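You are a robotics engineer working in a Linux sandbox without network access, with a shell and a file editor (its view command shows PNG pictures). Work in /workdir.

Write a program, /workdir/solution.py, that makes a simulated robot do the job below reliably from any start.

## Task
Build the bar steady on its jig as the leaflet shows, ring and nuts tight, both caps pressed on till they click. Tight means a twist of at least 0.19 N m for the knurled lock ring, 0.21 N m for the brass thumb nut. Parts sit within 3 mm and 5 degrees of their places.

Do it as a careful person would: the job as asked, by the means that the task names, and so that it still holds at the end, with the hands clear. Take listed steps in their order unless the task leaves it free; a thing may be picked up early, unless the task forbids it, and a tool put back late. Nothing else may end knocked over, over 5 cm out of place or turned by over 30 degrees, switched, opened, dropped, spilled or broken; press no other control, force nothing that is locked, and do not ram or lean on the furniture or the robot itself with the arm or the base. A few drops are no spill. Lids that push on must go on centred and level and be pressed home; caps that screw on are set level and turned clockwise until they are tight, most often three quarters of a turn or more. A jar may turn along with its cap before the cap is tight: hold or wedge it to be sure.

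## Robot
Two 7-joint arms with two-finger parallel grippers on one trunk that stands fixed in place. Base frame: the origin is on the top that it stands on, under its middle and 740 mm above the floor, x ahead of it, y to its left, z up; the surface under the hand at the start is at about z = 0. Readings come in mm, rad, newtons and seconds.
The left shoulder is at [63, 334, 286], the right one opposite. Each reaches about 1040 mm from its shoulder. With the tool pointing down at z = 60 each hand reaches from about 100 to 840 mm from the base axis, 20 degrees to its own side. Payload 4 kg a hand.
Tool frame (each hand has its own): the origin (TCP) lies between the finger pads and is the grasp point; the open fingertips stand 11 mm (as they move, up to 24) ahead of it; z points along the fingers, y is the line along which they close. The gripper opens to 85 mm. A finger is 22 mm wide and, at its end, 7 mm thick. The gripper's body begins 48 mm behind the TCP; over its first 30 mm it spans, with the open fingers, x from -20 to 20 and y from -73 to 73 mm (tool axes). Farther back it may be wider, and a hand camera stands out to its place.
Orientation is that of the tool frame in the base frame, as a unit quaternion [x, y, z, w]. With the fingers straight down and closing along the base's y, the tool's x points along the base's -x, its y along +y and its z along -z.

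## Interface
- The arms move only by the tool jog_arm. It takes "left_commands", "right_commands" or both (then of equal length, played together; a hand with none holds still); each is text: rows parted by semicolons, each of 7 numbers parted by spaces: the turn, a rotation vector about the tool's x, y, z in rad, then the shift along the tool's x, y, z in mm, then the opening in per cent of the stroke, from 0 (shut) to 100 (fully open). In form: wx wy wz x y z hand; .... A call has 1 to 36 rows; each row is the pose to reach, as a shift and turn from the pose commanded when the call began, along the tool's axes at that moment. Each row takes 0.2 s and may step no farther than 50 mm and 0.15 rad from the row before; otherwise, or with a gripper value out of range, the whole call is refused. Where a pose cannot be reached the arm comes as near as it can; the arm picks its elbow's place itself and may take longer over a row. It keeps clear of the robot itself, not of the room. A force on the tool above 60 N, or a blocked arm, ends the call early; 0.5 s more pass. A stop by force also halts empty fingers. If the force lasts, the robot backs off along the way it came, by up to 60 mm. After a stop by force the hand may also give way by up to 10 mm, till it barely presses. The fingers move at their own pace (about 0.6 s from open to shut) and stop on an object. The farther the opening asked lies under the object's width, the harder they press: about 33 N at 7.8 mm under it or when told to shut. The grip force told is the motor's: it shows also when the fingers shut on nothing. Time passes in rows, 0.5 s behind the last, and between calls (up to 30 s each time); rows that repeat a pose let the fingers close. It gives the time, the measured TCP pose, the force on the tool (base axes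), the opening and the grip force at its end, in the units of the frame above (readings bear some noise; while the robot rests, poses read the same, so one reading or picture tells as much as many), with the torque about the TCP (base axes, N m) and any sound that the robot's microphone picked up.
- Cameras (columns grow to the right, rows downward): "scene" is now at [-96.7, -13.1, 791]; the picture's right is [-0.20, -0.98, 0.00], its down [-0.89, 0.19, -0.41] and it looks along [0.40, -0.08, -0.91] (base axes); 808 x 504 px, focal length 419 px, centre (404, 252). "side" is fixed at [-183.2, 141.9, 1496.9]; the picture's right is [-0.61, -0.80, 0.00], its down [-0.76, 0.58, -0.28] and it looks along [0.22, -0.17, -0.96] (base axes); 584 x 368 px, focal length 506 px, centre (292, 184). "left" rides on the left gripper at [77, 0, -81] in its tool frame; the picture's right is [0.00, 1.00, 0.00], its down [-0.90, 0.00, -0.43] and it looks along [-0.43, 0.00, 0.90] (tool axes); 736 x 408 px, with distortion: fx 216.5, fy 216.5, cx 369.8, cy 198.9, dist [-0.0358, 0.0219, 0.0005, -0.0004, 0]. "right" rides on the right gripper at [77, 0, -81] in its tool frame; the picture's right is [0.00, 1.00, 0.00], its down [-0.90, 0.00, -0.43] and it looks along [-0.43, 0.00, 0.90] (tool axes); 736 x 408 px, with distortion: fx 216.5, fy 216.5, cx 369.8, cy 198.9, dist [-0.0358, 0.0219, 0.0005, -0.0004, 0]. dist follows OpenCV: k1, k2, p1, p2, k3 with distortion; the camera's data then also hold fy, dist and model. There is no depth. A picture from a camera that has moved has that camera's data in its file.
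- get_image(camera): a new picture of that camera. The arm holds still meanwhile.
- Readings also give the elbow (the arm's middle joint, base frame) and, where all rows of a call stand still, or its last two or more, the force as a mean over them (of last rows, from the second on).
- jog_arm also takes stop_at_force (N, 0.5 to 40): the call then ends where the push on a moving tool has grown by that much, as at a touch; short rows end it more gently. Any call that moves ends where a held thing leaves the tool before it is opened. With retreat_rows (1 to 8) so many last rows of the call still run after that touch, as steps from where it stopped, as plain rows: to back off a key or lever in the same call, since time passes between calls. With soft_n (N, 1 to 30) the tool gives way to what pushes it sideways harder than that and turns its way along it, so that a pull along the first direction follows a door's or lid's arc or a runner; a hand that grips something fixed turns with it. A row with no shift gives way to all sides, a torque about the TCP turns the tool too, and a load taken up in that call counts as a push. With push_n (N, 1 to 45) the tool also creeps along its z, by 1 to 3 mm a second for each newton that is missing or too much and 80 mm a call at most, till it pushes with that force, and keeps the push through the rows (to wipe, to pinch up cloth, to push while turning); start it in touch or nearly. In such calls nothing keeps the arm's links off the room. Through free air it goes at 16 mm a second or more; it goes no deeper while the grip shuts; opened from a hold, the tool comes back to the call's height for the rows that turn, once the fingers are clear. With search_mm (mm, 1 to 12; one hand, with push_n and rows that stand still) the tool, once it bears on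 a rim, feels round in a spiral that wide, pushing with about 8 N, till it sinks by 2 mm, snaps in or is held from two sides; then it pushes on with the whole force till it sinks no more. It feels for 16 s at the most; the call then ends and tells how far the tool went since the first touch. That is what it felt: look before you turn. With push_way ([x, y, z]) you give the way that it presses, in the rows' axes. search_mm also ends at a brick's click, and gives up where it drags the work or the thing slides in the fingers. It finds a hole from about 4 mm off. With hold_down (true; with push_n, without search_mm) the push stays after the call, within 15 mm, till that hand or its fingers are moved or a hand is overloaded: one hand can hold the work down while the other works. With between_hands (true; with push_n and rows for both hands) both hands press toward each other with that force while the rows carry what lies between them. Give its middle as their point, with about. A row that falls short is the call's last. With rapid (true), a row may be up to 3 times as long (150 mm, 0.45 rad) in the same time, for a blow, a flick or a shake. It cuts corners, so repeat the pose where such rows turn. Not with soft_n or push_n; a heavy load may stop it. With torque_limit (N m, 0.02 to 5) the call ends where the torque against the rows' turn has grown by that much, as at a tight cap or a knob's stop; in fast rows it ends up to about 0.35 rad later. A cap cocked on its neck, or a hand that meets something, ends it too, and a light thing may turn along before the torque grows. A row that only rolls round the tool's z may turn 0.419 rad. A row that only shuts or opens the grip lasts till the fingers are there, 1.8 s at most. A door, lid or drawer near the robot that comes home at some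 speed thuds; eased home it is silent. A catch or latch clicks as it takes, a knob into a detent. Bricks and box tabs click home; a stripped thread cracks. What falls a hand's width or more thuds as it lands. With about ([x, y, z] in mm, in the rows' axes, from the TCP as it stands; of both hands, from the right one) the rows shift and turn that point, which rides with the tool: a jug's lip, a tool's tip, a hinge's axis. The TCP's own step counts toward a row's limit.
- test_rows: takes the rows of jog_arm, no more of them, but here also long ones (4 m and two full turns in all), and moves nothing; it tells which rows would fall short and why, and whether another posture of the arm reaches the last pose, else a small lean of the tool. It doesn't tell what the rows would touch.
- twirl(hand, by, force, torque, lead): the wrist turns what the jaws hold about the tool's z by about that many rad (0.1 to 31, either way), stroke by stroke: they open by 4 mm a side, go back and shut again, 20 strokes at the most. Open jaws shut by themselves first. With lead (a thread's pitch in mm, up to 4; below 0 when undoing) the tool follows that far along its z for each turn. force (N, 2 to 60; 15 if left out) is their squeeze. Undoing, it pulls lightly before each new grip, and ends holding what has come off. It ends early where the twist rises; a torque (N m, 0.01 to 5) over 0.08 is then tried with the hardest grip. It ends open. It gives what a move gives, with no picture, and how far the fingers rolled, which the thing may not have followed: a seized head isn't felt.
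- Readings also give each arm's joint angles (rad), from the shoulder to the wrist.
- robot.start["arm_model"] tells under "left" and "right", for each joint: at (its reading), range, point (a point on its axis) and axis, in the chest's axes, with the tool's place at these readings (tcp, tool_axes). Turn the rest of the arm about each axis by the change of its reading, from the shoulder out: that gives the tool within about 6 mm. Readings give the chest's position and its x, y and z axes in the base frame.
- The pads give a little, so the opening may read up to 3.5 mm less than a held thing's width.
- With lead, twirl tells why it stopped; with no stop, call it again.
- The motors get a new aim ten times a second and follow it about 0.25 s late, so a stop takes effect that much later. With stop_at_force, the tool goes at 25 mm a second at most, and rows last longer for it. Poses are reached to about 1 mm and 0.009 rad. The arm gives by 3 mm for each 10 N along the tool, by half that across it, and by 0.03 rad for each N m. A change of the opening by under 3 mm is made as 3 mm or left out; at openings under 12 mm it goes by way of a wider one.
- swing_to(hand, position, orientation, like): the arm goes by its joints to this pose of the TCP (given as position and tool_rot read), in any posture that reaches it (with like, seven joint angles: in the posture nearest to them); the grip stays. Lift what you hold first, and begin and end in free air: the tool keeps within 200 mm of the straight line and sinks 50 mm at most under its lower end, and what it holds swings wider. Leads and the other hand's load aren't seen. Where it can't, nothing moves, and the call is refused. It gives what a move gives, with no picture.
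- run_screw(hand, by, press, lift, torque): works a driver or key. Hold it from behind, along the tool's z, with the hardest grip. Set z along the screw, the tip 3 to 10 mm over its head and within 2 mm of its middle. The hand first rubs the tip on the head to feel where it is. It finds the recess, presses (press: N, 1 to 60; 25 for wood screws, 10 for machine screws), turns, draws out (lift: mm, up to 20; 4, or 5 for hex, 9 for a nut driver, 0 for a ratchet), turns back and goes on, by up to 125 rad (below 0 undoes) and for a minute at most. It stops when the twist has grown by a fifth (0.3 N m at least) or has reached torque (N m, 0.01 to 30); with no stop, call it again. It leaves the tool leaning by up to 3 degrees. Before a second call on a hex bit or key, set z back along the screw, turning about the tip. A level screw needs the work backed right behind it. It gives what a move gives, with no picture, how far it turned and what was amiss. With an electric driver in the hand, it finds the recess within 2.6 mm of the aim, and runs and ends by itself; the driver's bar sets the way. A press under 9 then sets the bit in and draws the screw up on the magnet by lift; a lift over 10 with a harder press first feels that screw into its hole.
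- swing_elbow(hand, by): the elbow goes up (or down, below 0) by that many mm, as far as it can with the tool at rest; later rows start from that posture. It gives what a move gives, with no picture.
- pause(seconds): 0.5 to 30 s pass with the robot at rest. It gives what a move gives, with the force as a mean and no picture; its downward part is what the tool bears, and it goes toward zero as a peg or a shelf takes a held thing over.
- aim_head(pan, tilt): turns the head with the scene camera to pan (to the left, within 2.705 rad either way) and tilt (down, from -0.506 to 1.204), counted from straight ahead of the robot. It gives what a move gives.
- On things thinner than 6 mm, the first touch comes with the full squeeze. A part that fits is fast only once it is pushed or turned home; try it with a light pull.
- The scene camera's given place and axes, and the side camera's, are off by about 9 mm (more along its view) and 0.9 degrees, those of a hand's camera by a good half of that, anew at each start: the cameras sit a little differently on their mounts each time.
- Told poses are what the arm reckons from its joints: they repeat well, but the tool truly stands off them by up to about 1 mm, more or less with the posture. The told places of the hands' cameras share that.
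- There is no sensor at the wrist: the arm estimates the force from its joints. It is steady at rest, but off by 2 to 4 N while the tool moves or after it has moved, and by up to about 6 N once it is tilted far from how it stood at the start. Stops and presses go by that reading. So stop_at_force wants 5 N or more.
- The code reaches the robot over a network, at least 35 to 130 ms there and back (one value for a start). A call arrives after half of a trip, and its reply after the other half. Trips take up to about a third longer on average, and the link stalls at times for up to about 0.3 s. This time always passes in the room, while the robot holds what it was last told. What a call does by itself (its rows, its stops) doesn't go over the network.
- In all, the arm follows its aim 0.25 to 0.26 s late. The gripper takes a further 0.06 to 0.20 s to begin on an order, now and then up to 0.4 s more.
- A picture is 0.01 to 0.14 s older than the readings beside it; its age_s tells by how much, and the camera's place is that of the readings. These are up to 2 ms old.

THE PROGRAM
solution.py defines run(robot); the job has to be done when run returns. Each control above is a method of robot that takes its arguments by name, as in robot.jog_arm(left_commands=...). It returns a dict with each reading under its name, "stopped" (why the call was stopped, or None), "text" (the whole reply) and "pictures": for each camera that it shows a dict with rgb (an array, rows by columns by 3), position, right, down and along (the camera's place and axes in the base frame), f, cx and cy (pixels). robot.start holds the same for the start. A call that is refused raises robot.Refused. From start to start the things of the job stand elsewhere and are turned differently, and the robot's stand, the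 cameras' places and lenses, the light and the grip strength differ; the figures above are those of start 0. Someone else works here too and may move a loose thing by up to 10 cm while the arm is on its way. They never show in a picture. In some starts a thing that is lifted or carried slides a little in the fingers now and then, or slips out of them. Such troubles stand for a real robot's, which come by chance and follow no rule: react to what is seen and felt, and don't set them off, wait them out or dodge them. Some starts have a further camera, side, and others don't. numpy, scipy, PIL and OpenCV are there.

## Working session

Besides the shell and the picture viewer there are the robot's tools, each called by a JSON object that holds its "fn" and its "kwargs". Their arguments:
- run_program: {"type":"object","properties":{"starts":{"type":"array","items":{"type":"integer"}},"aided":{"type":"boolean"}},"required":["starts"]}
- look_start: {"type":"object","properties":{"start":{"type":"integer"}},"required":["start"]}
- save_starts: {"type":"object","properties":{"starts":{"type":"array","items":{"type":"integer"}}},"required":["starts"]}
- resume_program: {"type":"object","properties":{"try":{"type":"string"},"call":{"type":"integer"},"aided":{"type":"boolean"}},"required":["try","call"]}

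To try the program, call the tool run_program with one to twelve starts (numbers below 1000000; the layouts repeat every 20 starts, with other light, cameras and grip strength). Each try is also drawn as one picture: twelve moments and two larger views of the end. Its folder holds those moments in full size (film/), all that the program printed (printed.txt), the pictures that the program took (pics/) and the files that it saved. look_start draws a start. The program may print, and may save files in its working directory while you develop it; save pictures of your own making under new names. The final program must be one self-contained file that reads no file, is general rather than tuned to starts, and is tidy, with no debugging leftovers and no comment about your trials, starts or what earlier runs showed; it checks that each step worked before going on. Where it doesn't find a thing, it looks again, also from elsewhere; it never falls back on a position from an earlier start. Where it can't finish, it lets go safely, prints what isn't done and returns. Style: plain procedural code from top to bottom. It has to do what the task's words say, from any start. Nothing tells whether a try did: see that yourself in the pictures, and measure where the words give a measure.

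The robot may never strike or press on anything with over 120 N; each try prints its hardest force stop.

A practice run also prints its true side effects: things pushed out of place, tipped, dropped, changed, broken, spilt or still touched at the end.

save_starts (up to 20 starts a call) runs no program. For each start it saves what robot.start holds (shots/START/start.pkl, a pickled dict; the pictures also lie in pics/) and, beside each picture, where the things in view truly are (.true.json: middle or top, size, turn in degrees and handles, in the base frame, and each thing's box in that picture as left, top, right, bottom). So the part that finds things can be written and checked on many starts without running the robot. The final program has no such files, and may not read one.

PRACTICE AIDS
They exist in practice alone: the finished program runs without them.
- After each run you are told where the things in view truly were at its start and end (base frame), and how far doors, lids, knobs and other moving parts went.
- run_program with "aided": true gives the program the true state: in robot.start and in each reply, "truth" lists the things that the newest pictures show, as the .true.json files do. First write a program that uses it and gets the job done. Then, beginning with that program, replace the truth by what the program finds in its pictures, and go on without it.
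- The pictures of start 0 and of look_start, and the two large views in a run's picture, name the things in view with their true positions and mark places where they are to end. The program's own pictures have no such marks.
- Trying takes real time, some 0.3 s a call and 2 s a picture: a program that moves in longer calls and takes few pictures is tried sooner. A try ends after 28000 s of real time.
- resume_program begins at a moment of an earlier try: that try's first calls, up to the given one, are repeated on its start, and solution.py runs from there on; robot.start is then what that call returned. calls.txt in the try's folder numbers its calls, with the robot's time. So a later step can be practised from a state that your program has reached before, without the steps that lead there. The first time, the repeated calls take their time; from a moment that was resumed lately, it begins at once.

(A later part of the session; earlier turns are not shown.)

```bash
cd /workdir && cat src/p3_parts.py
```

```text
# ---------------------------------------------------------------- the parts
# A part's frame has its origin under its middle. The housing's x leads away from the grease lug.

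def drum(radius, high):
    """Balls that fill a round part."""
    size = min(radius, high / 2, 12) + 1
    count = int(7 * (radius + 1 - size) / size) + 1
    places = np.vstack([ring_points(radius + 1 - size, z, count) for z in np.unique([size - 1, high + 1 - size])])
    return with_radius(places, size)


def slab(radius, foot, top, start=0.0, end=0.0, heading=0.0):
    """The lower and the upper rim of a drum, or of a bar whose round ends lie at x = start and x = end."""
    rim = ring_points(radius, 0, 20) @ about_z(9).T
    rim[:, 0] += np.where(rim[:, 0] > 0, end, start)
    return (rim + [[foot * UP], [top * UP]]) @ about_z(heading).T


def halo(radius, high):
    """Points just round the picture of a round part whose x leads toward the camera."""
    points = ring_points(radius, 0, 16)
    return points + high * UP * (points[:, :1] < 0)


def rims(foot, high, *radii):
    """The edges of a round part: the circles on its top, and the foot of its outer wall."""
    return [arc(radius, high, high) for radius in radii] + [arc(radii[0], np.nan, foot)]


def kind_of_part(width, high, hold, colour, finish, body, stencil, outline, share,
                 holes=(), balls=None, period=0, boss=0, either_way=False):
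    """`hold` is the fingertips' height on the part and `share` how much of its outline shows as edges. `period` is
    the turn after which it looks the same (0: any), `boss` the height of its narrower lower end."""
    return SimpleNamespace(
        width=width, high=high, hold=hold, colour=colour, finish=finish, body=np.array(body),
        holes=np.reshape(holes, (-1, 2, 20, 3)), stencil=stencil, outline=np.vstack(outline), share=share,
        balls=drum(width / 2, high) if balls is None else balls, period=period, boss=boss, either_way=either_way,
        size=np.linalg.norm(np.array(body) - high / 2 * UP, axis=-1).max())


# How much a pixel counts with and without the part's colour, on its wall, its face and the wall of its hole.
PLAIN = [(1, -0.7), (1, -1), (1, -0.3)]
SHINY = [(0.6, -0.2), (1, -0.8), (0.3, 0)]
SHINY_ANYHOW = [(1, -0.5), (1, -0.5), (0.3, 0)]
SEALED = [(0, 0), (1, -1), (0, 0)]

HOLES = grid([-40.6, -13.5, 13.5, 40.6], [0], [8])
ARM_EDGES = np.vstack([side((34, -13.3), (68, -13.3), 9.5, 9.5, 8), side((68, 13.3), (34, 13.3), 9.5, 9.5, 8),
                       arc(13.3, 9.5, 9.5, 70, 0, -90, 90)])
KINDS = {
    "sleeve": kind_of_part(
        width=25, high=70, hold=45, colour="bronze", finish=SHINY,
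        body=[slab(16, 0, 4), slab(12.5, 4, 70)], holes=[slab(10, 0, 70)], balls=chain((0, 0, 10), (0, 0, 60), 15, 5),
        stencil=[("bronze", grid([11], [-5, 5], [5, 20, 35, 50])), ("dark", ring_points(5, 70, 6)),
                 ("glint", ring_points(11.2, 70)), ("not bench", ring_points(14, 3)),
                 ("bench", np.delete(halo(21, 0), range(5, 12), 0)),
                 ("bench", np.vstack([halo(17.5, 70)[5:12], grid([0], [-17.5, 17.5], [35, 52, 70])]))],
        outline=[arc(12.3, 69.4, 69.4), arc(9.9, 69.4, 69.4), arc(15.9, np.nan, 1.5)], share=0.75),
    "housing": kind_of_part(
        width=58.5, high=50, hold=28, colour="paint", finish=PLAIN, period=360,
        body=[*[slab(13, 0, 10, 0, 70, turn) for turn in ARM_HEADINGS], slab(7.5, 0, 10, -50), slab(29.3, 0, 50)],
        balls=np.vstack([drum(29.3, 50), [-48, 0, 5, 13],
                         *[chain(arm / 2, arm, 14, 4) for arm in three_times(STUD + 2 * UP)]]),
        stencil=[("paint", ring_points(26.5, 50)), ("blue", ring_points(26.5, 30)),
                 ("not bench", three_times(grid([45, 60, 75], [-7, 7], [10]))),
                 ("bench", three_times(grid([58, 72], [-24, 24], [5]))),
                 ("not bench", np.array([[-42, 0, 10], [-50, 0, 16]])),
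                 ("bench", three_times(grid([-45, -55], [0], [10]))[2:]), ("glint", grid([-50], [0], [14, 20]))],
        outline=[arc(29.1, 49.4, 49.4), arc(23.6, 49.4, 49.4), *[turned(ARM_EDGES, turn) for turn in ARM_HEADINGS]],
        share=0.75),
    "bearing": kind_of_part(
        width=47, high=12, hold=5, colour="red", finish=SEALED, either_way=True,
        body=[slab(20.8, 0, 12)], holes=[slab(15.2, 0, 12)],
        stencil=[("red", ring_points(18, 12)), ("not red", ring_points(7, 12, 6)), ("bench", halo(29, 12))],
        outline=rims(0, 11.2, 23.3, 20.7, 15.2, 12.5), share=0.85),
    "spacer": kind_of_part(
        width=47, high=12, hold=5, colour="black", finish=PLAIN, either_way=True,
        body=[slab(23.2, 0, 12)], holes=[slab(18.2, 0, 12)],
        stencil=[("black", ring_points(20.8, 12)), ("bench", grid([0, 6], [-6, 6], [12])), ("bench", halo(28.5, 12))],
        outline=[arc(22.8, 11.8, 0), arc(18.2, 0, 11.8), arc(22.8, np.nan, 11.8), arc(18.2, 11.8, np.nan)], share=0.78),
    "lock ring": kind_of_part(
        width=56, high=18, hold=4, colour="steel", finish=SHINY, boss=6,
        body=[slab(23, 0, 6), slab(28, 6, 18)], holes=[slab(13, 0, 18)],
        stencil=[("steel", ring_points(24, 18)), ("steel", ring_points(17, 18)), ("bench", halo(33, 18))],
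        outline=rims(6, 18, 27.9, 13.4), share=0.85),
    "link": kind_of_part(
        width=25, high=8, hold=0.5, colour="paint", finish=PLAIN, period=180, either_way=True,
        body=[slab(12.5, 0, 8, -40.8, 40.8)], holes=[slab(4.35, 0, 8, x, x) for x in HOLES[:, 0]],
        balls=grid(np.linspace(-47, 47, 11), [-6.5, 6.5], [1.5], [6.5]),
        stencil=[("paint", grid([-27, 0, 27], [0], [8])), ("paint", grid([-45, -20, 20, 45], [-8.5, 8.5], [8])),
                 ("dot", HOLES), ("not blue", grid([-40, -20, 0, 20, 40], [-20, 20], [4])),
                 ("not blue", grid([-62, 62], [-5, 5], [4]))],
        outline=[side((-40, -12.8), (40, -12.8), 7.6, 7.6, 14), side((40, 12.8), (-40, 12.8), 7.6, 7.6, 14),
                 arc(12.6, 7.6, 7.6, 40.8, 0, -90, 90), arc(12.6, 7.6, 7.6, -40.8, 0, 90, 270),
                 *[arc(4.3, 7.6, 7.6, x) for x in HOLES[:, 0]]], share=0.9),
    "nut": kind_of_part(
        width=28, high=16, hold=3, colour="bronze", finish=SHINY, boss=5,
        body=[slab(8.5, 0, 5), slab(14, 5, 16)], holes=[slab(4.2, 0, 16)],
        stencil=[("brass", ring_points(9.5, 16)), ("dot", ring_points(1, 16, 4)), ("bench", halo(19, 16))],
        outline=rims(5, 15.9, 13.8, 4.1), share=0.8),
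    "red cap": kind_of_part(
        width=14, high=15, hold=5, colour="red", finish=PLAIN, body=[slab(7, 0, 15)], holes=[slab(3.7, 0, 10)],
        stencil=[("red", ring_points(3.5, 15, 6)), ("red", ring_points(3.5, 7, 6)), ("bench", halo(12, 15))],
        outline=rims(0, 14, 6.8), share=0.8),
    "yellow cap": kind_of_part(
        width=27, high=20, hold=10, colour="bronze", finish=PLAIN, boss=8, body=[slab(9.8, 0, 8), slab(13.4, 8, 20)],
        stencil=[("yellow", ring_points(9.5, 20)), ("not dot", ring_points(1, 20, 4)), ("bench", halo(18.5, 20))],
        outline=rims(8, 18.9, 13.3), share=0.78),
}


def thing_at(kind, pose, lean=0.0, doubt=0.0):
    """A part in the room. Its top has tipped toward its heading by `lean`; a stray one does not stand on the bench."""
    return SimpleNamespace(kind=kind, pose=np.array(pose, float), lean=lean, doubt=doubt, stray=False, examined=False)


def axes_of(thing):
    return about_z(thing.pose[3]) @ about([0, np.radians(thing.lean), 0])


def points_of(thing, points):
    return points @ axes_of(thing).T + thing.pose[:3]


def balls_of(thing):
    balls = KINDS[thing.kind].balls
    return np.column_stack([points_of(thing, balls[:, :3]), balls[:, 3]])


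def waist_of(thing):
    """The middle of the part's widest piece."""
    return points_of(thing, (KINDS[thing.kind].boss + KINDS[thing.kind].high) / 2 * UP)


def foot_of(thing):
    return points_of(thing, KINDS[thing.kind].body)[..., 2].min()


def apart(place, second):
    """The level distance between two places or poses."""
    return np.linalg.norm(place[..., :2] - second[..., :2], axis=-1)


def clouds_of(thing):
    """Clouds of points that outline a part."""
    part = KINDS[thing.kind]
    if thing.kind == "link":
        return [points_of(thing, grid([-55, 55], [-14, 14], [0, 9]))]
    clouds = [np.vstack([ring_points(part.width / 2 + 3, z) for z in (0, part.high + 1)])]
    if thing.kind == "housing":
        clouds += [grid([20, 85], [-15, 15], [0, 14]) @ about_z(heading).T for heading in ARM_HEADINGS]
    return [points_of(thing, cloud) for cloud in clouds]


def all_clouds(things):
    return [cloud for thing in things for cloud in clouds_of(thing)]


def things_balls(*but):
    """The balls of all that is known to stand on the bench and on the jig."""
    things = [balls_of(thing) for thing in job.loose + job.built if not any(thing is spared for spared in but)]
    return np.vstack([job.rest, balls_at(job.jig, JIG_BALLS), *things])


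def overlap(thing, second):
    return gap_between(balls_of(thing), balls_of(second)) < 0


def forget(thing):
    job.loose = [old for old in job.loose if old is not thing]


# ---------------------------------------------------------------- fitting parts to pictures

PATCH = 110


def evidence_in(view, kind):
    """For each pixel, how far it speaks for and against a part being there. Glare and what may hide it say little."""
    colour = view.layers[KINDS[kind].colour]
    against = (1 - colour) * (1 - 0.7 * view.layers["white"]) * (1 - 0.6 * (view.built | ~view.clear))
    known = view.free & {"black": view.clear, "steel": view.open}.get(KINDS[kind].colour, True)
    return np.dstack([colour, against]).astype(np.float32) * known[..., None]


def patch_of(view, kind, middle, radius):
    """The evidence for a part in a square of the picture round a place, and the edges between its rows and columns."""
    centre = project(view, middle)
    scale = PATCH / 2 / np.abs(project(view, as_clouds(np.array([[*middle, radius]]))[0]) - centre).max()
    warp = np.column_stack([scale * np.eye(2), PATCH / 2 - scale * centre])
    evidence, shades, free = (cv2.warpAffine(np.float32(layer), warp, (PATCH, PATCH))
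                              for layer in (evidence_in(view, kind), np.log(view.rgb + 15), view.free))
    shades = cv2.GaussianBlur(shades, (0, 0), 1.0)
    slopes = [np.abs(np.diff(shades, axis=axis, append=0)).max(2) * max(scale, 1) for axis in (0, 1)]
    edges = np.ravel([np.where(free > 0.9, ramp(slope, 0.03, 0.14), 0.3) for slope in slopes]).astype(np.float32)
    return SimpleNamespace(view=view, scale=scale, offset=warp[:, 2], evidence=evidence.reshape(-1, 2), edges=edges)


def silhouettes(patch, kind, origins, axes):
    """Drawings of a part in some attitudes: 1 on its wall, 2 on its face, 3 on the wall of a hole."""
    part = KINDS[kind]
    points = np.einsum("nij,prkj->nprki", axes, np.concatenate([part.body, part.holes])) + origins[:, None, None, None]
    pixels = np.clip(16 * (project(patch.view, points) * patch.scale + patch.offset), -2e4, 2e4).astype(np.int32)
    from_above = ((patch.view.place - origins) * axes[:, :, 2]).sum(1) > part.high / 2
    blind = part.holes[:, 1, 0, 2] < part.high
    drawings = np.zeros((len(origins), PATCH, PATCH), np.uint8)
    for drawing, slabs, near in zip(drawings, pixels, from_above.astype(int)):
        for piece in slabs[:len(part.body)][::2 * near - 1]:
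            cv2.fillConvexPoly(drawing, cv2.convexHull(piece.reshape(-1, 2)), 1, shift=4)
            cv2.fillConvexPoly(drawing, piece[near], 2, shift=4)
        for hole, is_blind in zip(slabs[len(part.body):], blind):
            if not (is_blind and near):
                cv2.fillConvexPoly(drawing, hole[near], 3, shift=4)
            area, through = cv2.intersectConvexConvex(*np.float32(hole))
            if area > 0 and not is_blind:
                cv2.fillConvexPoly(drawing, np.int32(through), 0, shift=4)
    return drawings


def cover(patches, drawings, finish):
    """How well each of some drawings, made for every patch, accounts for the part's colour there: 1 at best,
    and 0.4 where the colours tell nothing."""
    score = sum((drawn == label).reshape(len(drawn), -1).astype(np.float32) @ (patch.evidence @ np.float32(weights))
                for patch, drawn in zip(patches, drawings) for label, weights in enumerate(finish, 1))
    return (score + 120 * len(patches)) / sum(patch.evidence[:, 0].sum() + 300 for patch in patches)


def on_edges(patches, drawings):
    """How far the lines of each of some drawings, made for every patch, lie on edges: 1 at best."""
    lines = [np.stack([drawn != np.roll(drawn, -1, axis) for axis in (1, 2)], 1).reshape(len(drawn), -1).astype(np.float32)
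             for drawn in drawings]
    return sum(line @ patch.edges for patch, line in zip(patches, lines)) / (1 + sum(line.sum(1) for line in lines))


def climb(score, spread, rounds=8):
    """The values within about `spread` of zero that score best, and their score: each round varies the best so far."""
    spread = np.array(spread, float)
    values = job.chance.uniform(-1, 1, (80, len(spread))) * spread * (np.arange(80) > 0)[:, None]
    scores = score(values)
    for k in range(1, rounds + 1):
        best = np.argsort(-scores)[:8]
        varied = np.repeat(values[best], 5, 0) + job.chance.normal(0, 0.5, (40, len(spread))) * spread * 0.02 ** (k / rounds)
        values, scores = np.vstack([values[best], varied]), np.concatenate([scores[best], score(varied)])
    return values[np.argsort(-scores)[:4]].mean(0), scores.max()


def fit_part(view, kind, pose, reach=7):
    """An upright part fitted near a pose, by its silhouette and then by its edges, and the share of those that show."""
    part = KINDS[kind]
    patch = patch_of(view, kind, pose[:3] + part.high / 2 * UP, part.size + reach + 2)

    def score(tries):
        drawings = silhouettes(patch, kind, pose[:3] + tries * [1, 1, 0], about_z(pose[3] + tries[:, 2]))
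        return cover([patch], [drawings], part.finish)

    (x, y, turn), _ = climb(score, (reach, reach, 8 * bool(part.period)))
    fits = [fit_pose(view, part.outline, start, (2, 2, 1e-3, 0.3 if part.period else 1e-3), (2, 1.5, 1.5))
            for start in (pose + [x, y, 0, turn], pose)]
    return fits[bool(fits[1][1] > fits[0][1] + 0.15)]


def on_level(view, kind, pose, level):
    """The pose on another level in which a part's top shows at the same place in the picture."""
    sight = pose[:3] + KINDS[kind].high * UP - view.place
    return pose + [*sight * (level - pose[2]) / sight[2], 0]


def find_parts(view, spots):
    """The upright parts that a picture shows on some spots of the bench, the likeliest first."""
    found, kept = [], []
    toward = np.degrees(np.arctan2(*(view.place - spots)[:, 1::-1].T))
    for kind, part in KINDS.items():
        levels = (REST_HIGH, 0.0) if kind == "link" else (0.0,)
        poses = np.column_stack([spots + np.mean(levels) * UP, toward])
        if part.period:
            sample = [("paint", np.array([8 * UP]))] if kind == "link" else part.stencil[:1]
            poses = poses[likeness(view, sample, poses) > 0.5]
            poses = (poses[:, None] + grid([0], [0], [0], np.arange(0, part.period, 7.5))).reshape(-1, 4)
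        scores = likeness(view, part.stencil, poses)
        for _ in range(7):
            if not len(scores) or scores.max() < 0.65:
                break
            pose, score = best_pose(view, part.stencil, poses[[scores.argmax()]], 3, 7.5 * bool(part.period))
            if score > 0.84:
                fits = [fit_part(view, kind, on_level(view, kind, pose, level)) for level in levels]
                fitted, share = max(fits, key=lambda fit: fit[1])
                found.append(thing_at(kind, fitted, doubt=4 * (1 - score) + 2 * max(part.share - share, 0)))
            scores[apart(poses, pose) < 30] = 0
    for thing in sorted(found, key=lambda thing: thing.doubt):
        in_sight = outside_of(view, all_clouds(kept + job.built))[pixels_of(view, waist_of(thing))]
        if thing.doubt < 0.7 and in_sight and not any(overlap(thing, better) for better in kept):
            kept.append(thing)
    return kept


def level_at(places):
    """The height of the bench or the jig's plate under some places."""
    x, y, _ = np.moveaxis(into_frame(job.jig, places), -1, 0)
    return PLATE_TOP * ((x > PLATE_X[0]) & (x < PLATE_X[1]) & (np.abs(y) < PLATE_Y[1]))


def like_the_ring(views, middles):
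    """How far the edges round some places are those of the lock ring, which has the colour of the plate."""
    stencil = [("edge", ring_points(13.4, 9, 16)), ("smooth", ring_points(18.3, 9, 16)), ("edge", ring_points(27.9, 7, 24))]
    return np.mean([likeness(view, stencil, with_radius(middles, 0)) for view in views], 0)


def carve(views, kind, near):
    """The place near another where the most room shows in a part's colour from all views."""
    steps = np.arange(-60, 61, 4)
    cells = grid(near[0] + steps, near[1] + steps, np.arange(2, 111, 4))
    if kind == "lock ring" and level_at(near):
        return cells[like_the_ring(views, cells).argmax()]
    coloured = np.ones(len(cells))
    for view in views:
        pro, con = evidence_in(view, kind)[pixels_of(view, cells)].T
        coloured *= pro + 0.3 * (1 - pro - con)
    coloured *= ramp(apart(cells, near), 150, 0) * ramp(cells[:, 2], 300, 0)
    amount = ndimage.gaussian_filter(coloured.reshape(len(steps), len(steps), -1), KINDS[kind].size / 5, mode="constant")
    core = (np.linalg.norm(cells - cells[amount.argmax()], axis=1) < KINDS[kind].size + 6) * (coloured ** 2 + 1e-9)
    return core @ cells / core.sum()


def fit_anyhow(views, kind, near, toward=None):
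    """A part in the attitude that suits some views best, and how well. Its top may be known to lean `toward` a side."""
    part, middle = KINDS[kind], carve(views, kind, near)
    patches = [patch_of(view, kind, middle, part.size + 12) for view in views]
    finish = SHINY_ANYHOW if part.finish is SHINY else part.finish

    def score(middles, axes):
        origins = middles - part.high / 2 * axes[:, :, 2]
        above = origins[:, 2] + (axes[:, 2] @ part.body.reshape(-1, 3).T).min(1) - level_at(middles)
        drawings = [silhouettes(patch, kind, origins, axes) for patch in patches]
        merit = (cover(patches, drawings, finish) + on_edges(patches, drawings)) / 2
        merit -= 0.01 * np.maximum(-above, 0) + 0.002 * np.clip(above, 0, 8)
        return merit if toward is None else merit + 0.05 * np.minimum(axes[:, :, 2] @ toward, 0)

    def refined(middle, axes, shift, turn, rounds=12):
        values, merit = climb(lambda tries: score(middle + tries[:, :3], about(tries[:, 3:]) @ axes),
                              [shift] * 3 + [turn] * 3, rounds)
        return merit, middle + values[:3], about(values[3:]) @ axes

    if part.period:
        starts = about_z(np.arange(0, part.period, 15))
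    else:
        headings, leans = np.vstack([grid([0], [0, 180]), grid(np.arange(0, 360, 30), [45, 90, 135])]).T
        starts = about_z(headings) @ about(np.multiply.outer(np.radians(leans), [0, 1, 0]))
    rough = sorted((refined(middle, axes, 7, 0.25, 4) for axes in starts), key=lambda fit: -fit[0])
    _, middle, axes = max((refined(middle, axes, 4, 0.3) for _, middle, axes in rough[:6]), key=lambda fit: fit[0])
    twins = [about_z(turn) for turn in ARM_HEADINGS] if kind == "housing" else [np.eye(3), np.diag([1, -1, -1])]
    merit, middle, axes = max((refined(middle, axes @ twin, 4, 0.2) for twin in twins), key=lambda fit: fit[0])
    return as_thing(kind, middle, axes), merit


def as_thing(kind, middle, axes):
    """A part from its middle and its axes; one that is nearly upright or upside down is taken to be so."""
    part = KINDS[kind]
    if part.either_way and axes[2, 2] < 0:
        axes = axes * [1, -1, -1]
    if part.period:
        way = axes[:, 0] * (-1 if kind == "link" and axes[2, 0] > 0 else 1)
        lean = np.degrees(np.arcsin(-way[2])) * (kind == "link")
    else:
        way, lean = axes[:, 2], np.degrees(np.arccos(np.clip(axes[2, 2], -1, 1)))
    lean = 0.0 if lean < (4 if kind == "link" else 12) else 180.0 if lean > 160 else lean
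    thing = thing_at(kind, [*middle, np.degrees(np.arctan2(way[1], way[0]))], lean)
    thing.pose[:3] -= part.high / 2 * axes_of(thing)[:, 2]
    above = foot_of(thing) - level_at(middle)
    thing.pose[2] -= above * (above < 3)
    thing.stray, thing.examined = bool(lean or thing.pose[2] > 0.5), True
    return thing


# ---------------------------------------------------------------- holds

def holds_on(hand, thing, things, headings=None, tilts=(0,), shifts=(0,), play=PLAY):
    """The ways in which a hand can come to a part and hold it across its axis, the easiest first.

    `shifts` move the fingers off the part's middle. Tilted fingers are set a little aside, so that they reach far down
    the part while their lower corner stays clear.
    """
    part, waist = KINDS[thing.kind], waist_of(thing)
    if headings is None:
        headings = thing.pose[3] + np.arange(0, 360, 180 if thing.kind == "link" or 0 < thing.lean < 180 else 15)
    headings, tilts, shifts = grid(headings, tilts, shifts).T
    axes, slant = pointing_down(headings, tilts), np.sin(np.radians(tilts))[:, None]
    aside = shifts[:, None] * about_z(headings)[:, :, 0]
    floor = foot_of(thing) - 5 * (thing.kind == "link" and thing.pose[2] > PLATE_TOP + 1)
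    if thing.stray and len(job.built) > 1 and apart(waist, job.jig) < 15:
        floor = max(floor, HOUSING_TOP - 1)
    height = np.maximum(waist[2] - 7 if thing.lean else thing.pose[2] + part.hold,
                        floor + 1.5 + (11 - 7 * np.abs(slant)) * np.abs(slant))
    if thing.kind == "link":
        height += (aside @ axes_of(thing)[:, :1]) * axes_of(thing)[2, 0]
    places = waist * [1, 1, 0] + aside + height * UP + 7 * slant * axes[:, :, 0] - fingertip(part.width) * axes[:, :, 2]
    joints, ok = inverse(hand, np.vstack([places, places - BACK * axes[:, :, 2]]), np.vstack([axes, axes]))
    near, far = np.split(joints, 2)
    ok = np.all(np.split(ok, 2), 0) & (np.abs(near - far).max(1) < 1.0)
    holds = []
    for k in np.flatnonzero(ok):
        gap = clearance(hand, np.linspace(near[k], far[k], 6), hand_balls(part.width + play), things).min()
        tried = sum(hand == by and np.linalg.norm(places[k] - place) < 30 and np.abs(axes[k] - turn).max() < 0.5
                    for by, place, turn in job.failed)
        cost = (abs(tilts[k]) / 10 + (tilts[k] < 0) + 4 * ramp(gap, 20, 0) + 2 * ramp(abs(near[k, 5]), 0.25, 0.05)
                + 0.2 * abs(near[k, 6] - joints_now(hand)[6]) + 2 * ramp(abs(near[k, 6]), 2.4, 3)
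                + 3 * ramp(abs(near[k, 0]), 1.6, 2.4) + abs(shifts[k]) / 15 + 8 * tried)
        if gap > 0:
            holds.append(SimpleNamespace(hand=hand, place=places[k], axes=axes[k], heading=headings[k], tilt=tilts[k],
                                         shift=shifts[k], play=play, roll=near[k, 6], cost=cost))
    return sorted(holds, key=lambda hold: hold.cost)


def righting(hold, thing):
    """How a change of the tool's tilt can bring a held part nearest to upright in a way in which it rests.

    Returns the tilt at which to set it down, the lean that it then has, and its heading from the tool's.
    """
    turn = wrapped(thing.pose[3] - hold.heading) if thing.lean < 180 else 180.0 * (hold.tilt >= 0)
    for lean in (0, 90, 180):
        tilt = hold.tilt + (thing.lean - lean) * (1 if abs(turn) < 90 else -1)
        if TILT_RANGE[0] - 17 <= tilt <= TILT_RANGE[1] + 17:
            return np.clip(tilt, *TILT_RANGE), lean, turn
```

```bash
cd /workdir && cat src/p5_look.py src/p8_run.py
```

```text
# ---------------------------------------------------------------- looking

BENCH = np.stack(np.meshgrid(np.arange(*BENCH_X, 4), np.arange(*BENCH_Y, 4), 0, indexing="ij"), -1)[:, :, 0]


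def roomy(hand, places, axes, margin):
    """Which of some tool poses the hand can take with room to spare."""
    joints, ok = inverse(hand, places, axes)
    return ok & (clearance(hand, joints, hand_balls(STROKE), things_balls()) > margin)


def parking_place(hand):
    """A pose on an arm's own side, as far from the jig and the other arm as the room allows."""
    bearings, radii = np.meshgrid(np.arange(-165, 166, 15), [250, 360])
    places, axes = round_base(hand, bearings.ravel(), radii.reshape(-1, 1), 400), pointing_down(bearings.ravel())
    sectors = ndimage.label(roomy(hand, places, axes, 30).reshape(radii.shape))[0].ravel()
    if not sectors.any():
        raise Trouble(f"there is no room to put the {hand} arm away")
    bearing = np.degrees(joints_now(hand)[0]) * job.arms[hand].axes[0, 2]
    near = sectors[np.where(sectors > 0, np.abs(bearings.ravel() - bearing), np.inf).argmin()]
    away = sum(np.linalg.norm(places - place, axis=1) for place in (job.jig[:3], job.arms[other(hand)].points[0]))
    best = np.where(sectors == near, away, 0).argmax()
    return places[best], axes[best]


def park(hand):
    if not job.parked[hand]:
        job.parking[hand] = job.parking.get(hand) or parking_place(hand)
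        swing(hand, *job.parking[hand])
        job.parked[hand], job.idle[hand] = True, arm_now(hand)


def go(hand, place, axes):
    """Brings a hand to a pose, with the other arm out of its way."""
    park(other(hand))
    job.parked[hand] = False
    swing(hand, place, axes)


def own_hand(hand):
    """Clouds of points that outline the fingers and the palm of a hand."""
    half, tip = width_now(hand) / 2, fingertip(width_now(hand))
    finger = np.vstack([grid([-12, 12], [half - 1, half + 9], [tip + 1, tip - 38]),
                        grid([-14, 14], [half + 18], [tip - 38])])
    knuckle = np.vstack([grid([-15, 15], [half - 1, half + 18], [tip - 34]),
                         grid([-20, 20], [0, 0.46 * half + 52], [-52])])
    clouds = [finger, knuckle, finger * [1, -1, 1], knuckle * [1, -1, 1], grid([-22, 22], [-45, 45], [-42, -52])]
    return [cloud @ axes_now(hand).T + place_now(hand) for cloud in clouds]


def picture(camera):
    view = view_of(job.robot.get_image(camera=camera)["pictures"][camera], job.fix[camera])
    add_plain_layers(view)
    return without(view, own_hand(camera)) if camera in HANDS else view


def bench_spots():
    return from_frame(job.jig, BENCH.reshape(-1, 3))


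def leaflet_cloud():
    layers = [grid(np.linspace(z * np.tan(LEAFLET_LEAN), LEAFLET_DEEP, 6), np.linspace(-1, 1, 9) * LEAFLET_HALF, [z])
              for z in np.linspace(0, LEAFLET_HIGH, 6)]
    return from_frame(on_pose(job.jig, job.leaflet), np.vstack(layers))


def in_colour(view):
    """Adds to a view its colour layers, where the robot and the leaflet leave it clear, where the bench lies open,
    and which spots of the bench it shows."""
    bodies = np.vstack([MAST[:-5]] + [arm_now(hand)[:23] for hand in HANDS]) - [0, 0, 0, 6]
    view.clear = outside_of(view, [leaflet_cloud(), *as_clouds(bodies)])
    plate = ~outside_of(view, [from_frame(job.jig, grid(PLATE_X, PLATE_Y, [0, PLATE_TOP]))]) & view.free
    view.built = ~outside_of(view, all_clouds(job.built))
    view.open = view.clear & ~plate & ~view.built
    view.range = min(2.7 * view.f, max(1.6 * view.place[2], 260))
    pixel = pixels_of(view, bench_spots() + 8 * UP)
    view.shown = view.open[pixel] & (np.linalg.norm(bench_spots() - view.place, axis=1) < view.range)
    green = view.shown & (view.layers["green"][pixel] > 0.5)
    add_colour_layers(view, np.median(view.rgb[pixel][green] if green.sum() > 50 else view.rgb.reshape(-1, 3), 0))
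    return view


def look(camera):
    """Takes a picture, and brings what is known of the bench and its loose parts up to date with it."""
    view = in_colour(picture(camera))
    shown, pixel = view.shown.reshape(BENCH.shape[:2]), pixels_of(view, bench_spots() + 8 * UP)
    near = view.open[pixel] & (np.linalg.norm(bench_spots() - view.place, axis=1) < 1.3 * view.range)
    near, taken = near.reshape(shown.shape), (near & (view.layers["not bench"][pixel] > 0.45)).reshape(shown.shape)
    spots = bench_spots()[(ndimage.maximum_filter(near, 7) & ndimage.maximum_filter(taken, 11)).ravel()]
    view.found = find_parts(view, spots[level_at(spots) == 0])

    def is_outdated(thing):
        in_view = (view.open[pixels_of(view, as_clouds(balls_of(thing)).reshape(-1, 3))].all()
                   and np.linalg.norm(thing.pose[:3] - view.place) < 0.9 * view.range)
        return in_view or any(overlap(thing, new) or (new.kind == thing.kind and apart(new.pose, thing.pose) < 35)
                              for new in view.found)

    job.loose = view.found + [thing for thing in job.loose if not is_outdated(thing)]
    job.bare[shown], job.unseen[ndimage.minimum_filter(shown, 9)] = ~taken[shown], False
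    return view


def outlooks(hand, target, count, tilts, distances, margin):
    """Tool poses, as unlike each other as can be, from which a hand's camera sees a place."""
    headings, tilts, distances = grid(np.arange(0, 360, 30), tilts, distances).T
    axes = pointing_down(headings, tilts)
    places = target - 25 * axes[:, :, 0] - distances[:, None] * axes[:, :, 2]
    rolls = inverse(hand, places, axes)[0][:, 6]
    ok = np.flatnonzero(roomy(hand, places, axes, margin) & (np.abs(rolls) < 2.6))
    traits = np.column_stack([axes[:, :2, 1], tilts / 50, distances / 130])
    chosen = list(ok[:1])
    while len(chosen) < min(count, len(ok)):
        chosen.append(ok[np.linalg.norm(traits[ok, None] - traits[chosen], axis=2).min(1).argmax()])
    return [(hand, places[k], axes[k]) for k in sorted(chosen, key=lambda k: rolls[k])]


def outlooks_on(target, count):
    """Close outlooks on a place from several sides, for the hand that gets the widest round of them."""
    def merit(poses):
        sides = np.array([axes[:, 1] for _, _, axes in poses])
        return sides.var(0).sum() + 0.15 * (not job.parked[poses[0][0]]) if poses else -1

    for tilts, distances in (([-25, -5], [75]), ([-25, -5, 20, 40], [75, 140])):
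        poses = max((outlooks(hand, target, count, tilts, distances, 20) for hand in HANDS), key=merit)
        if len(poses) == count:
            break
    return poses


def unexplained(view, kind):
    """A view without the known things that might be taken for a part."""
    alike = [thing for thing in job.built if KINDS[thing.kind].colour == KINDS[kind].colour and thing.kind != "bearing"]
    marks = as_clouds(balls_at(job.jig, JIG_MARKS.get(KINDS[kind].colour, np.zeros((0, 4)))))
    return without(view, [*all_clouds(job.loose + alike), *marks, leaflet_cloud()])


def suspects_in(view, kind, near):
    """The places, the nearest first, where a picture shows about as much of a part's colour as the part has."""
    spots, size = bench_spots(), KINDS[kind].size
    spots[:, 2] = level_at(spots) + 8
    coloured = evidence_in(unexplained(view, kind), kind)[pixels_of(view, spots)][:, 0] > 0.5
    coloured &= np.linalg.norm(spots - view.place, axis=1) < 1.3 * view.range
    blobs = ndimage.label(ndimage.maximum_filter(coloured.reshape(BENCH.shape[:2]), 3))[0].ravel() * coloured
    areas = 16 * np.bincount(blobs) / size ** 2
    places = [spots[blobs == k].mean(0) for k in np.flatnonzero((areas > 0.25) & (areas < 8)) if k]
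    if kind == "lock ring":
        spots = spots[spots[:, 2] > PLATE_TOP]
        alike = like_the_ring([view], spots)
        places += [spots[alike.argmax()]] * bool(alike.max() > 0.72)
    return sorted(places, key=lambda place: apart(place, near))


def examine(kind, place, toward=None):
    """Looks at a place from several sides. Returns the part that lies there, however it lies, or None."""
    views = []
    for hand, tool_place, axes in outlooks_on(place, 3):
        with suppress(Trouble):
            go(hand, tool_place, axes)
            views.append(unexplained(in_colour(picture(hand)), kind))
    thing, merit = fit_anyhow(views, kind, place, toward) if views else (None, 0)
    trace("examine", kind, near=place, pose=thing.pose if thing else 0, lean=thing.lean if thing else 0, merit=merit)
    return thing if merit > 0.38 else None


def next_part(camera, kind, known, near):
    """Looks for one more part of a kind than those at the places `known`; one that was dropped may lie anyhow."""
    view = look(camera)
    for thing in sorted(view.found, key=lambda thing: apart(thing.pose, near)):
        if thing.kind == kind and all(apart(thing.pose, place) > 20 for place in known):
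            return thing
    for place in suspects_in(view, kind, near)[:3] if kind in job.dropped else []:
        if all(apart(place, old) > 25 for old in job.examined):
            job.examined.append(place)
            thing = examine(kind, place)
            if thing:
                job.loose.append(thing)
                return thing


def look_from_above(kind, known, near):
    """Looks the bench over with the scene camera, both arms being out of the way."""
    found = []
    for pan in (-1.0, 1.0, 0.0):
        for hand in HANDS:
            park(hand)
        noted(job.robot.aim_head(pan=pan, tilt=1.15))
        found.append(next_part("scene", kind, known, near))
        if found[-1] and kind in job.dropped:
            break
    return next(filter(None, found), None)


def look_round(kind, place):
    """Looks for a part that was lost at a place: first from close by, then from above."""
    known, job.examined = [thing.pose for thing in job.loose if thing.kind == kind], []
    for hand, tool_place, axes in outlooks_on(place * [1, 1, 0] + 70 * UP, 2):
        with suppress(Trouble):
            go(hand, tool_place, axes)
            thing = next_part(hand, kind, known, place)
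            if thing:
                return thing
    return look_from_above(kind, known, place)


def look_for(kind):
    """Looks from above, and then with the hands wherever the bench has not been seen, till a part of a kind shows."""
    job.unseen, job.examined = np.ones(BENCH.shape[:2], bool), []
    look_from_above(kind, [], job.jig)
    bearings, radii, turns = grid(np.arange(-160, 161, 20), [210, 330, 450, 570], [0, 180]).T
    axes, poses, spots = pointing_down(bearings + turns), [], bench_spots()
    for hand in HANDS:
        places = round_base(hand, bearings, radii[:, None], 230)
        poses += [(hand, places[k], axes[k]) for k in np.flatnonzero(roomy(hand, places, axes, 30))]
    in_sight = np.array([(np.abs((spots - place) @ turn[:, :2] - [30, 0]) < [130, 230]).all(1) for _, place, turn in poses])
    likely = ramp(apart(spots, job.jig), 700, 300) * (room_gap(with_radius(spots + 40 * UP, 0)) > 10)
    for _ in range(18):
        if any(thing.kind == kind for thing in job.loose):
            return
        best = (in_sight @ (likely * (job.unseen.ravel() + 0.03))).argmax()
        likely[in_sight[best]] *= 0.4
        with suppress(Trouble):
            go(*poses[best])
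            next_part(poses[best][0], kind, [], poses[best][1])
    job.dropped.add(kind)
    raise Trouble(f"no {kind} is to be seen", 5)


def find_workplace():
    """Finds the jig and the leaflet with the scene camera."""
    for pan in (None, 0.0, 0.5, -0.5, 1.0, -1.0):
        if pan is not None:
            noted(job.robot.aim_head(pan=pan, tilt=1.1))
        view = picture("scene")
        jig, score = find_jig(view)
        if score > 0.6:
            job.leaflet, job.jig = find_leaflet(view, jig)[0], jig * [1, 1, 0, 1]
            return
    raise Trouble("the jig is not to be seen")


def calibrate():
    """Measures on the jig how each camera sits on its mount, and where the jig stands."""
    fits = []
    for hand in HANDS:
        park(other(hand))
        views, poses = [], []
        for _, place, axes in outlooks(hand, job.jig[:3], 5, [-20, 0, 20], [130, 210], 35):
            with suppress(Trouble):
                go(hand, place, axes)
                view = picture(hand)
                pose, score = find_jig(view, job.jig)
                if score > 0.5:
                    views.append(view)
                    poses.append(pose)
        if views:
            job.fix[hand], pose, share = fit_camera(views, poses)
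            fits.append((len(views) * share, pose))
    if not fits:
        raise Trouble("neither hand's camera gets to see the jig")
    job.jig = max(fits, key=lambda fit: fit[0])[1]
    for hand in HANDS:
        park(hand)
    view = picture("scene")
    pose, score = find_jig(view, job.jig)
    if score > 0.6:
        job.fix["scene"] = fit_camera([view], [pose], job.jig)[0]


# ---------------------------------------------------------------- the job

def begin(robot):
    start = robot.start
    chest, chest_axes = np.array(start["chest position"], float), np.array(start["chest axes"], float)
    vars(job).update(
        robot=robot, now=start, sounds="", chance=np.random.default_rng(0), arms={}, parking={}, housing_turn=0.0,
        loose=[], built=[], failed=[], dropped=set(), examined=[], rest=np.zeros((0, 4)), held=None, low=None,
        astray=None, bare=np.zeros(BENCH.shape[:2], bool), unseen=np.ones(BENCH.shape[:2], bool),
        parked=dict.fromkeys(HANDS, False), opening=dict.fromkeys(HANDS, STROKE),
        fix=dict.fromkeys(HANDS + ("scene",), np.zeros(7)))
    for hand in HANDS:
        model = {name: np.array(value, float) for name, value in start["arm_model"][hand].items()}
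        job.arms[hand] = SimpleNamespace(at=model["at"], range=model["range"], points=model["point"] @ chest_axes + chest,
                                         axes=model["axis"] @ chest_axes, tcp=model["tcp"] @ chest_axes + chest,
                                         tool_axes=(model["tool_axes"] @ chest_axes).T)
    job.idle = {hand: arm_now(hand) for hand in HANDS}


def clear_up():
    """After a mishap: draws the hand back from the work, and sets down what it still holds."""
    if job.held and not has_hold(job.held.hand, job.held.kind):
        job.astray = held_pose()[:3]
        let_go(job.held.hand, KINDS[job.held.kind].width)
    if job.low:
        draw_back()
    if job.held:
        set_down([job.held.hand])


def with_retries(step):
    patience = PATIENCE
    while True:
        try:
            clear_up()
            return do_step(step)
        except Trouble as trouble:
            patience -= trouble.weight
            if patience <= 0:
                raise
            print(f"{trouble}; trying again")


def run(robot):
    begin(robot)
    try:
        find_workplace()
        calibrate()
        for step in STEPS:
            with_retries(step)
    except (Trouble, robot.Refused) as trouble:
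        print(f"Stopped: {trouble}. Not done:", ", ".join(step.kind for step in STEPS[len(job.built):]))
    for hand in HANDS * hasattr(job, "jig"):
        with suppress(Trouble, robot.Refused):
            clear_up()
            park(hand)
```

```bash
cd /workdir && cat src/p6_fetch.py
```

```text
# ---------------------------------------------------------------- fetching
# `job.held` is the part in the fingers, in the tool's frame. `job.low` is a hand that is down among the things,
# with the place that it came from. `job.astray` is the place where a part was last had before a mishap.

def note_hold(hold, thing):
    hand, balls = hold.hand, balls_of(thing)
    tilt, lean, turn = righting(hold, thing)
    balls[:, :3] = (balls[:, :3] - place_now(hand)) @ axes_now(hand)
    job.held = SimpleNamespace(kind=thing.kind, hand=hand, origin=(thing.pose[:3] - place_now(hand)) @ axes_now(hand),
                               axes=axes_now(hand).T @ axes_of(thing), balls=balls, tilt=tilt, lean=lean, turn=turn)
    job.held.origin[1] = 0
    forget(thing)


def held_pose():
    """The pose of the held part while it is upright."""
    hand = job.held.hand
    return np.array([*place_now(hand) + axes_now(hand) @ job.held.origin, heading_of(axes_now(hand)) + job.held.turn])


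def has_hold(hand, kind):
    return -3.5 < width_now(hand) - KINDS[kind].width < 2


def be_sure_of_hold():
    if not has_hold(job.held.hand, job.held.kind):
        raise Trouble(f"the {job.held.kind} slipped out of the fingers")


def let_go(hand, play):
    set_opening(hand, width_now(hand) + play)
    job.held = None


def draw_back(place=None):
    """Takes the hand that is low back to where it came from, or to a place on the way there."""
    hand, came_from = job.low
    for _ in range(3):
        if not move(hand, came_from if place is None else place, axes_now(hand))["stopped"] or job.held:
            break
    if job.held:
        be_sure_of_hold()
    job.low = None


def feel_to(hand, place, axes):
    """Moves the tool to a place, or until it bears on something; returns how far it stays from the place."""
    left = np.linalg.norm(place - place_now(hand))
    while True:
        stopped = move(hand, place, axes, step=5, stop_at_force=7)["stopped"]
        before, left = left, np.linalg.norm(place - place_now(hand))
        if not stopped or left < 1.5 or before - left < 1.5 or "left the tool" in stopped:
            return left


def shift_in_fingers(view, kind, pose, way, across, least, most):
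    """How far along a way from a pose a held part sits, and how well the edges bear that out."""
    outline, turn = KINDS[kind].outline, about_z(pose[3])
    start = sharpest(view, outline, turn, pose[:3] + np.arange(least, most, 0.5)[:, None] * way)
    (along, _), share = fit_outline(outline, lambda trial: [(view, turn, start + trial @ [way, across])],
                                    (0, 0), (2, 1), (2, 1.5))
    return (start - pose[:3]) @ way + along, share


def seen_again(hand, thing):
    """A part as a hand's camera shows it now: found near its place, or else fitted to the edges there."""
    view = look(hand)
    forget(thing)
    alike = [new for new in view.found if new.kind == thing.kind and apart(new.pose, thing.pose) < 40]
    if alike:
        return min(alike, key=lambda new: apart(new.pose, thing.pose))
    pose, share = fit_part(view, thing.kind, thing.pose)
    new = thing_at(thing.kind, pose, doubt=0.7)
    if share < 0.85 * KINDS[thing.kind].share or any(overlap(new, found) for found in view.found):
        if thing.kind in job.dropped:
            job.loose += filter(None, [examine(thing.kind, waist_of(thing))])
        raise Trouble(f"the {thing.kind} is not where it was seen")
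    job.loose.append(new)
    return new


def come_close(hold, thing):
    """Brings a hand before a part and looks at it from there. Returns the hold and the part as now seen."""
    for _ in range(3):
        go(hold.hand, hold.place - BACK * hold.axes[:, 2], hold.axes)
        if thing.stray:
            return hold, thing
        new, period = seen_again(hold.hand, thing), KINDS[thing.kind].period
        turn = wrapped(new.pose[3] - thing.pose[3], period) if period else 0
        holds = holds_on(hold.hand, new, things_balls(new), [hold.heading + turn], [hold.tilt], [hold.shift], hold.play)
        if not holds:
            raise Trouble(f"there is no room to take the {thing.kind} from this side")
        if np.linalg.norm(holds[0].place - hold.place) < 15 and abs(turn) < 10:
            return holds[0], new
        hold, thing = holds[0], new
    raise Trouble(f"the {thing.kind} does not stay where it is seen")


def is_upside_down(hold, thing):
    """Feels whether a part's narrow end is on top."""
    part = KINDS[thing.kind]
    if feel_to(hold.hand, hold.place + (part.high - part.boss + 0.5 - part.hold) * UP, hold.axes) > 1.5:
        return False
    set_opening(hold.hand, 0)
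    width = width_now(hold.hand)
    set_opening(hold.hand, part.width + hold.play)
    trace("top", thing.kind, width=width)
    return 0.4 * part.width < width < part.width - 4


def close_on(hold, thing):
    """Feels down to a part and shuts the fingers on it. Returns the part as it sits there, or None if they miss it."""
    hand, kind = hold.hand, thing.kind
    leeway = 8 if thing.stray else 3
    if any(feel_to(hand, hold.place - short * hold.axes[:, 2], hold.axes) > leeway for short in (6, 0)):
        return None
    set_opening(hand, 0)
    if thing.stray or not has_hold(hand, kind):
        return thing if abs(width_now(hand) - KINDS[kind].width) < 3.5 else None
    if hold.tilt or hold.shift:
        return thing
    ahead, across, _ = about_z(hold.heading).T
    pose = thing.pose + [*across * (across @ (place_now(hand) - thing.pose[:3])), 0]
    shift, share = shift_in_fingers(picture(hand), kind, pose, ahead, across, -8, 8)
    trace("grip", kind, shift=shift, share=share)
    return thing_at(kind, pose + [*shift * ahead, 0]) if abs(shift) < 3.5 else None


def pick_up(hold, thing):
    hand, kind, part = hold.hand, thing.kind, KINDS[thing.kind]
    job.failed.append((hand, hold.place, hold.axes))
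    hold, thing = come_close(hold, thing)
    set_opening(hand, part.width + hold.play)
    if not can_move(hand, hold.place, hold.axes):
        raise Trouble(f"the {hand} hand does not reach the {kind}")
    back = -hold.axes[:, 2]
    move(hand, hold.place + 75 * back, hold.axes)
    job.low = hand, hold.place + BACK * back
    if kind in job.dropped and part.boss and not (hold.tilt or hold.shift or thing.lean) and is_upside_down(hold, thing):
        thing.pose[2], thing.lean, thing.stray = thing.pose[2] + part.high, 180.0, True
        raise Trouble(f"the {kind} lies upside down")
    gripped = close_on(hold, thing)
    if gripped is None:
        set_opening(hand, part.width + hold.play)
        draw_back()
        if thing.stray:
            forget(thing)
            job.astray = waist_of(thing)
        else:
            look(hand)
        raise Trouble(f"the fingers did not close on the middle of the {kind}")
    job.failed.pop()
    forget(thing)
    note_hold(hold, gripped)
    if kind == "link" and thing.pose[2] == REST_HIGH:
        job.rest = np.vstack([job.rest, balls_of(thing) - [0, 0, 8, 0]])
    draw_back(with_room(hand, hold.place + min(LIFT / back[2], BACK) * back, job.low[1], hold.axes))


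def ways_to_take(thing):
    """The holds on a part; where it is hemmed in, also off its middle and with the fingers opened less."""
    off_middle = (0, -20, 20, -38, 38) if thing.kind == "link" else (0, -6, 6)
    for shifts, play in (((0,), PLAY), (off_middle, PLAY / 2)):
        holds = [hold for hand in HANDS for hold in holds_on(hand, thing, things_balls(thing), None, TILTS, shifts, play)]
        if holds:
            break
    return holds


def way_out(thing):
    """A short free way along the bench to where a part can be taken, and a hold in which shut fingers cover it."""
    things, top = things_balls(thing), points_of(thing, KINDS[thing.kind].body)[..., 2].max()
    fixed = np.vstack([things, MAST, *(job.idle[hand][:7] for hand in HANDS)])
    headings, tilts = grid(np.arange(0, 360, 30), [0, 30, -30]).T
    axes = pointing_down(headings, tilts)
    places = waist_of(thing) * [1, 1, 0] + top * UP - fingertip(0) * axes[:, :, 2]
    for far, heading in grid([25, 50, 80], np.arange(0, 360, 30)):
        way = far * about_z(heading)[:, 0]
        balls = balls_of(thing) + np.linspace(0, 1, 8)[:, None, None] * [*way, 0]
        gaps = np.minimum(gap_between(balls, fixed), room_gap(balls).min(1))
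        if gaps.min() < min(gaps[0], 0) - 1.5 or not ways_to_take(thing_at(thing.kind, thing.pose + [*way, 0], thing.lean)):
            continue
        for k, hand in product(np.argsort(np.abs(tilts), kind="stable"), HANDS):
            path = places[k] + np.array([0 * way, way / 2, way, 40 * UP, BACK * UP, way + BACK * UP])
            joints, ok = inverse(hand, path, np.tile(axes[k], (6, 1, 1)))
            if ok.all() and np.ptp(joints, axis=0).max() < 1.2 and clearance(hand, joints, hand_balls(0), things).min() > 0:
                return way, SimpleNamespace(hand=hand, place=places[k], axes=axes[k])
    raise Trouble(f"neither hand can take the {thing.kind} where it lies", 3)


def drag_out(thing):
    """Draws a part out of a nook, with the shut fingers pressed on its top."""
    forget(thing)
    way, hold = way_out(thing)
    hand, height = hold.hand, KINDS[thing.kind].high
    go(hand, hold.place + BACK * UP, hold.axes)
    set_opening(hand, 0)
    job.low, job.astray = (hand, hold.place + way + BACK * UP), waist_of(thing) + way
    feel_to(hand, hold.place - 0.7 * height * UP, hold.axes)
    jog(hand, rows_to(hand, place_now(hand) + way, hold.axes, 4, 0), push_n=5, push_way=(-UP @ hold.axes).tolist())
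    draw_back()
    set_opening(hand, STROKE)
    raise Trouble(f"the {thing.kind} had to be drawn out of a nook", 2)


def free_spot(takers):
    """Where on the bare bench the held part can be set down: the part as it will lie, and the hold there.

    One of `takers` has to be able to take it from above there, or some hand to bring it nearer to upright.
    """
    held, part, things = job.held, KINDS[job.held.kind], things_balls()
    room = 4 * ndimage.distance_transform_edt(np.pad(ndimage.median_filter(job.bare, 3), 1))[1:-1, 1:-1]
    spots, rooms = from_frame(job.jig, BENCH[::6, ::6].reshape(-1, 3)), room[::6, ::6].ravel()
    reach = np.max([np.abs(apart(spots, job.arms[hand].points[0]) - 460) for hand in (held.hand, takers[0])], 0)
    merit = (np.minimum(rooms - part.size, 70) - 0.4 * np.maximum(reach - 120, 0)
             - 0.03 * apart(spots, job.jig) - 0.05 * apart(spots, place_now(held.hand)))

    def has_room(thing):
        balls = balls_of(thing)
        cells = np.clip((into_frame(job.jig, balls[:, :3]) - BENCH[0, 0])[:, :2] / 4, 0, np.array(room.shape) - 1)
        return (room[tuple(cells.astype(int).T)] > balls[:, 3] + 12).all() and gap_between(balls, things) > 15

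    def is_handy(thing):
        if thing.lean:
            return any(righting(hold, thing)[1] < thing.lean for hold in ways_to_take(thing))
        return any(holds_on(hand, thing, things) for hand in takers)

    merit -= 30 * (apart(spots, place_now(held.hand)) < 60)
    spots = spots[[k for k in np.argsort(-merit) if rooms[k] > part.width / 2 + 20]]
    for _ in range(80):
        if not len(spots):
            break
        standing = thing_at(held.kind, [*spots[0], 0])
        for hold in holds_on(held.hand, standing, things, np.arange(0, 360, 30), [held.tilt]):
            thing = thing_at(held.kind, [*spots[0], hold.heading + held.turn], held.lean)
            thing.pose[:3] += spots[0] - [*waist_of(thing)[:2], foot_of(thing)]
            if has_room(thing) and is_handy(thing):
                return thing, hold
        spots = spots[apart(spots, spots[0]) > 30]
    raise Trouble(f"there is no free spot for the {held.kind}")


def set_down(takers):
    """Sets the held part on a free spot of the bench, as upright as the wrist can turn it."""
    held, hand, part = job.held, job.held.hand, KINDS[job.held.kind]
    thing, hold = free_spot(takers)
    body, waist = ((points @ held.axes.T + held.origin) @ hold.axes.T
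                   for points in (part.body, (part.boss + part.high) / 2 * UP))
    place, back = (waist_of(thing) - waist) * [1, 1, 0] - body[..., 2].min() * UP, -hold.axes[:, 2]
    go(hand, with_room(hand, place + min(LIFT / back[2], BACK) * back, place + BACK * back, hold.axes), hold.axes)
    job.low = hand, place + BACK * back
    move(hand, place + 25 * UP, hold.axes)
    be_sure_of_hold()
    feel_to(hand, place - 5 * UP, hold.axes)
    let_go(hand, PLAY)
    draw_back()
    if thing.lean:
        job.astray = waist_of(thing)
        thing = examine(thing.kind, waist_of(thing), axes_of(thing)[:, 2])
        if not thing:
            raise Trouble(f"the {held.kind} did not stay where it was laid")
    job.loose, job.astray = job.loose + [thing], None


def fetch(kind, seat, placings):
    """Ends with a part of a kind held from above, in a way that suits one of the holds `placings` at its seat.

    A part that can't be taken so where it lies is first carried to a free spot, and stood up by quarter turns.
    """
    period, takers = KINDS[kind].period, list(dict.fromkeys(hold.hand for hold in placings))

    def cost(hold, thing):
        if thing.stray:
            tilt, lean, _ = righting(hold, thing)
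            return hold.cost + lean / 4 + abs(tilt) / 15, False
        suits = [placing.cost for placing in placings if placing.hand == hold.hand and not (hold.tilt or hold.shift)
                 and (period < 360 or abs(wrapped(placing.heading - seat[3] - hold.heading + thing.pose[3])) < 5)]
        return hold.cost + 2 * thing.doubt + min(suits + [placings[0].cost + 6]), bool(suits)

    for _ in range(10):
        if not any(thing.kind == kind for thing in job.loose):
            look_for(kind)
        choice = [thing for thing in job.loose if thing.kind == kind]
        choice = [thing for thing in choice if thing.stray] or choice
        options = [(*cost(hold, thing), hold, thing) for thing in choice for hold in ways_to_take(thing)]
        _, suits, hold, thing = min(options, key=lambda option: option[0], default=(0, False, None, choice[0]))
        if not thing.examined and (hold is None or kind in job.dropped and not KINDS[kind].either_way):
            forget(thing)
            job.loose += filter(None, [examine(kind, waist_of(thing))])
        elif hold is None:
            drag_out(thing)
        else:
            pick_up(hold, thing)
            if suits:
                return
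            set_down(takers)
    raise Trouble(f"no hand gets a hold on the {kind} that suits its place", 3)
```

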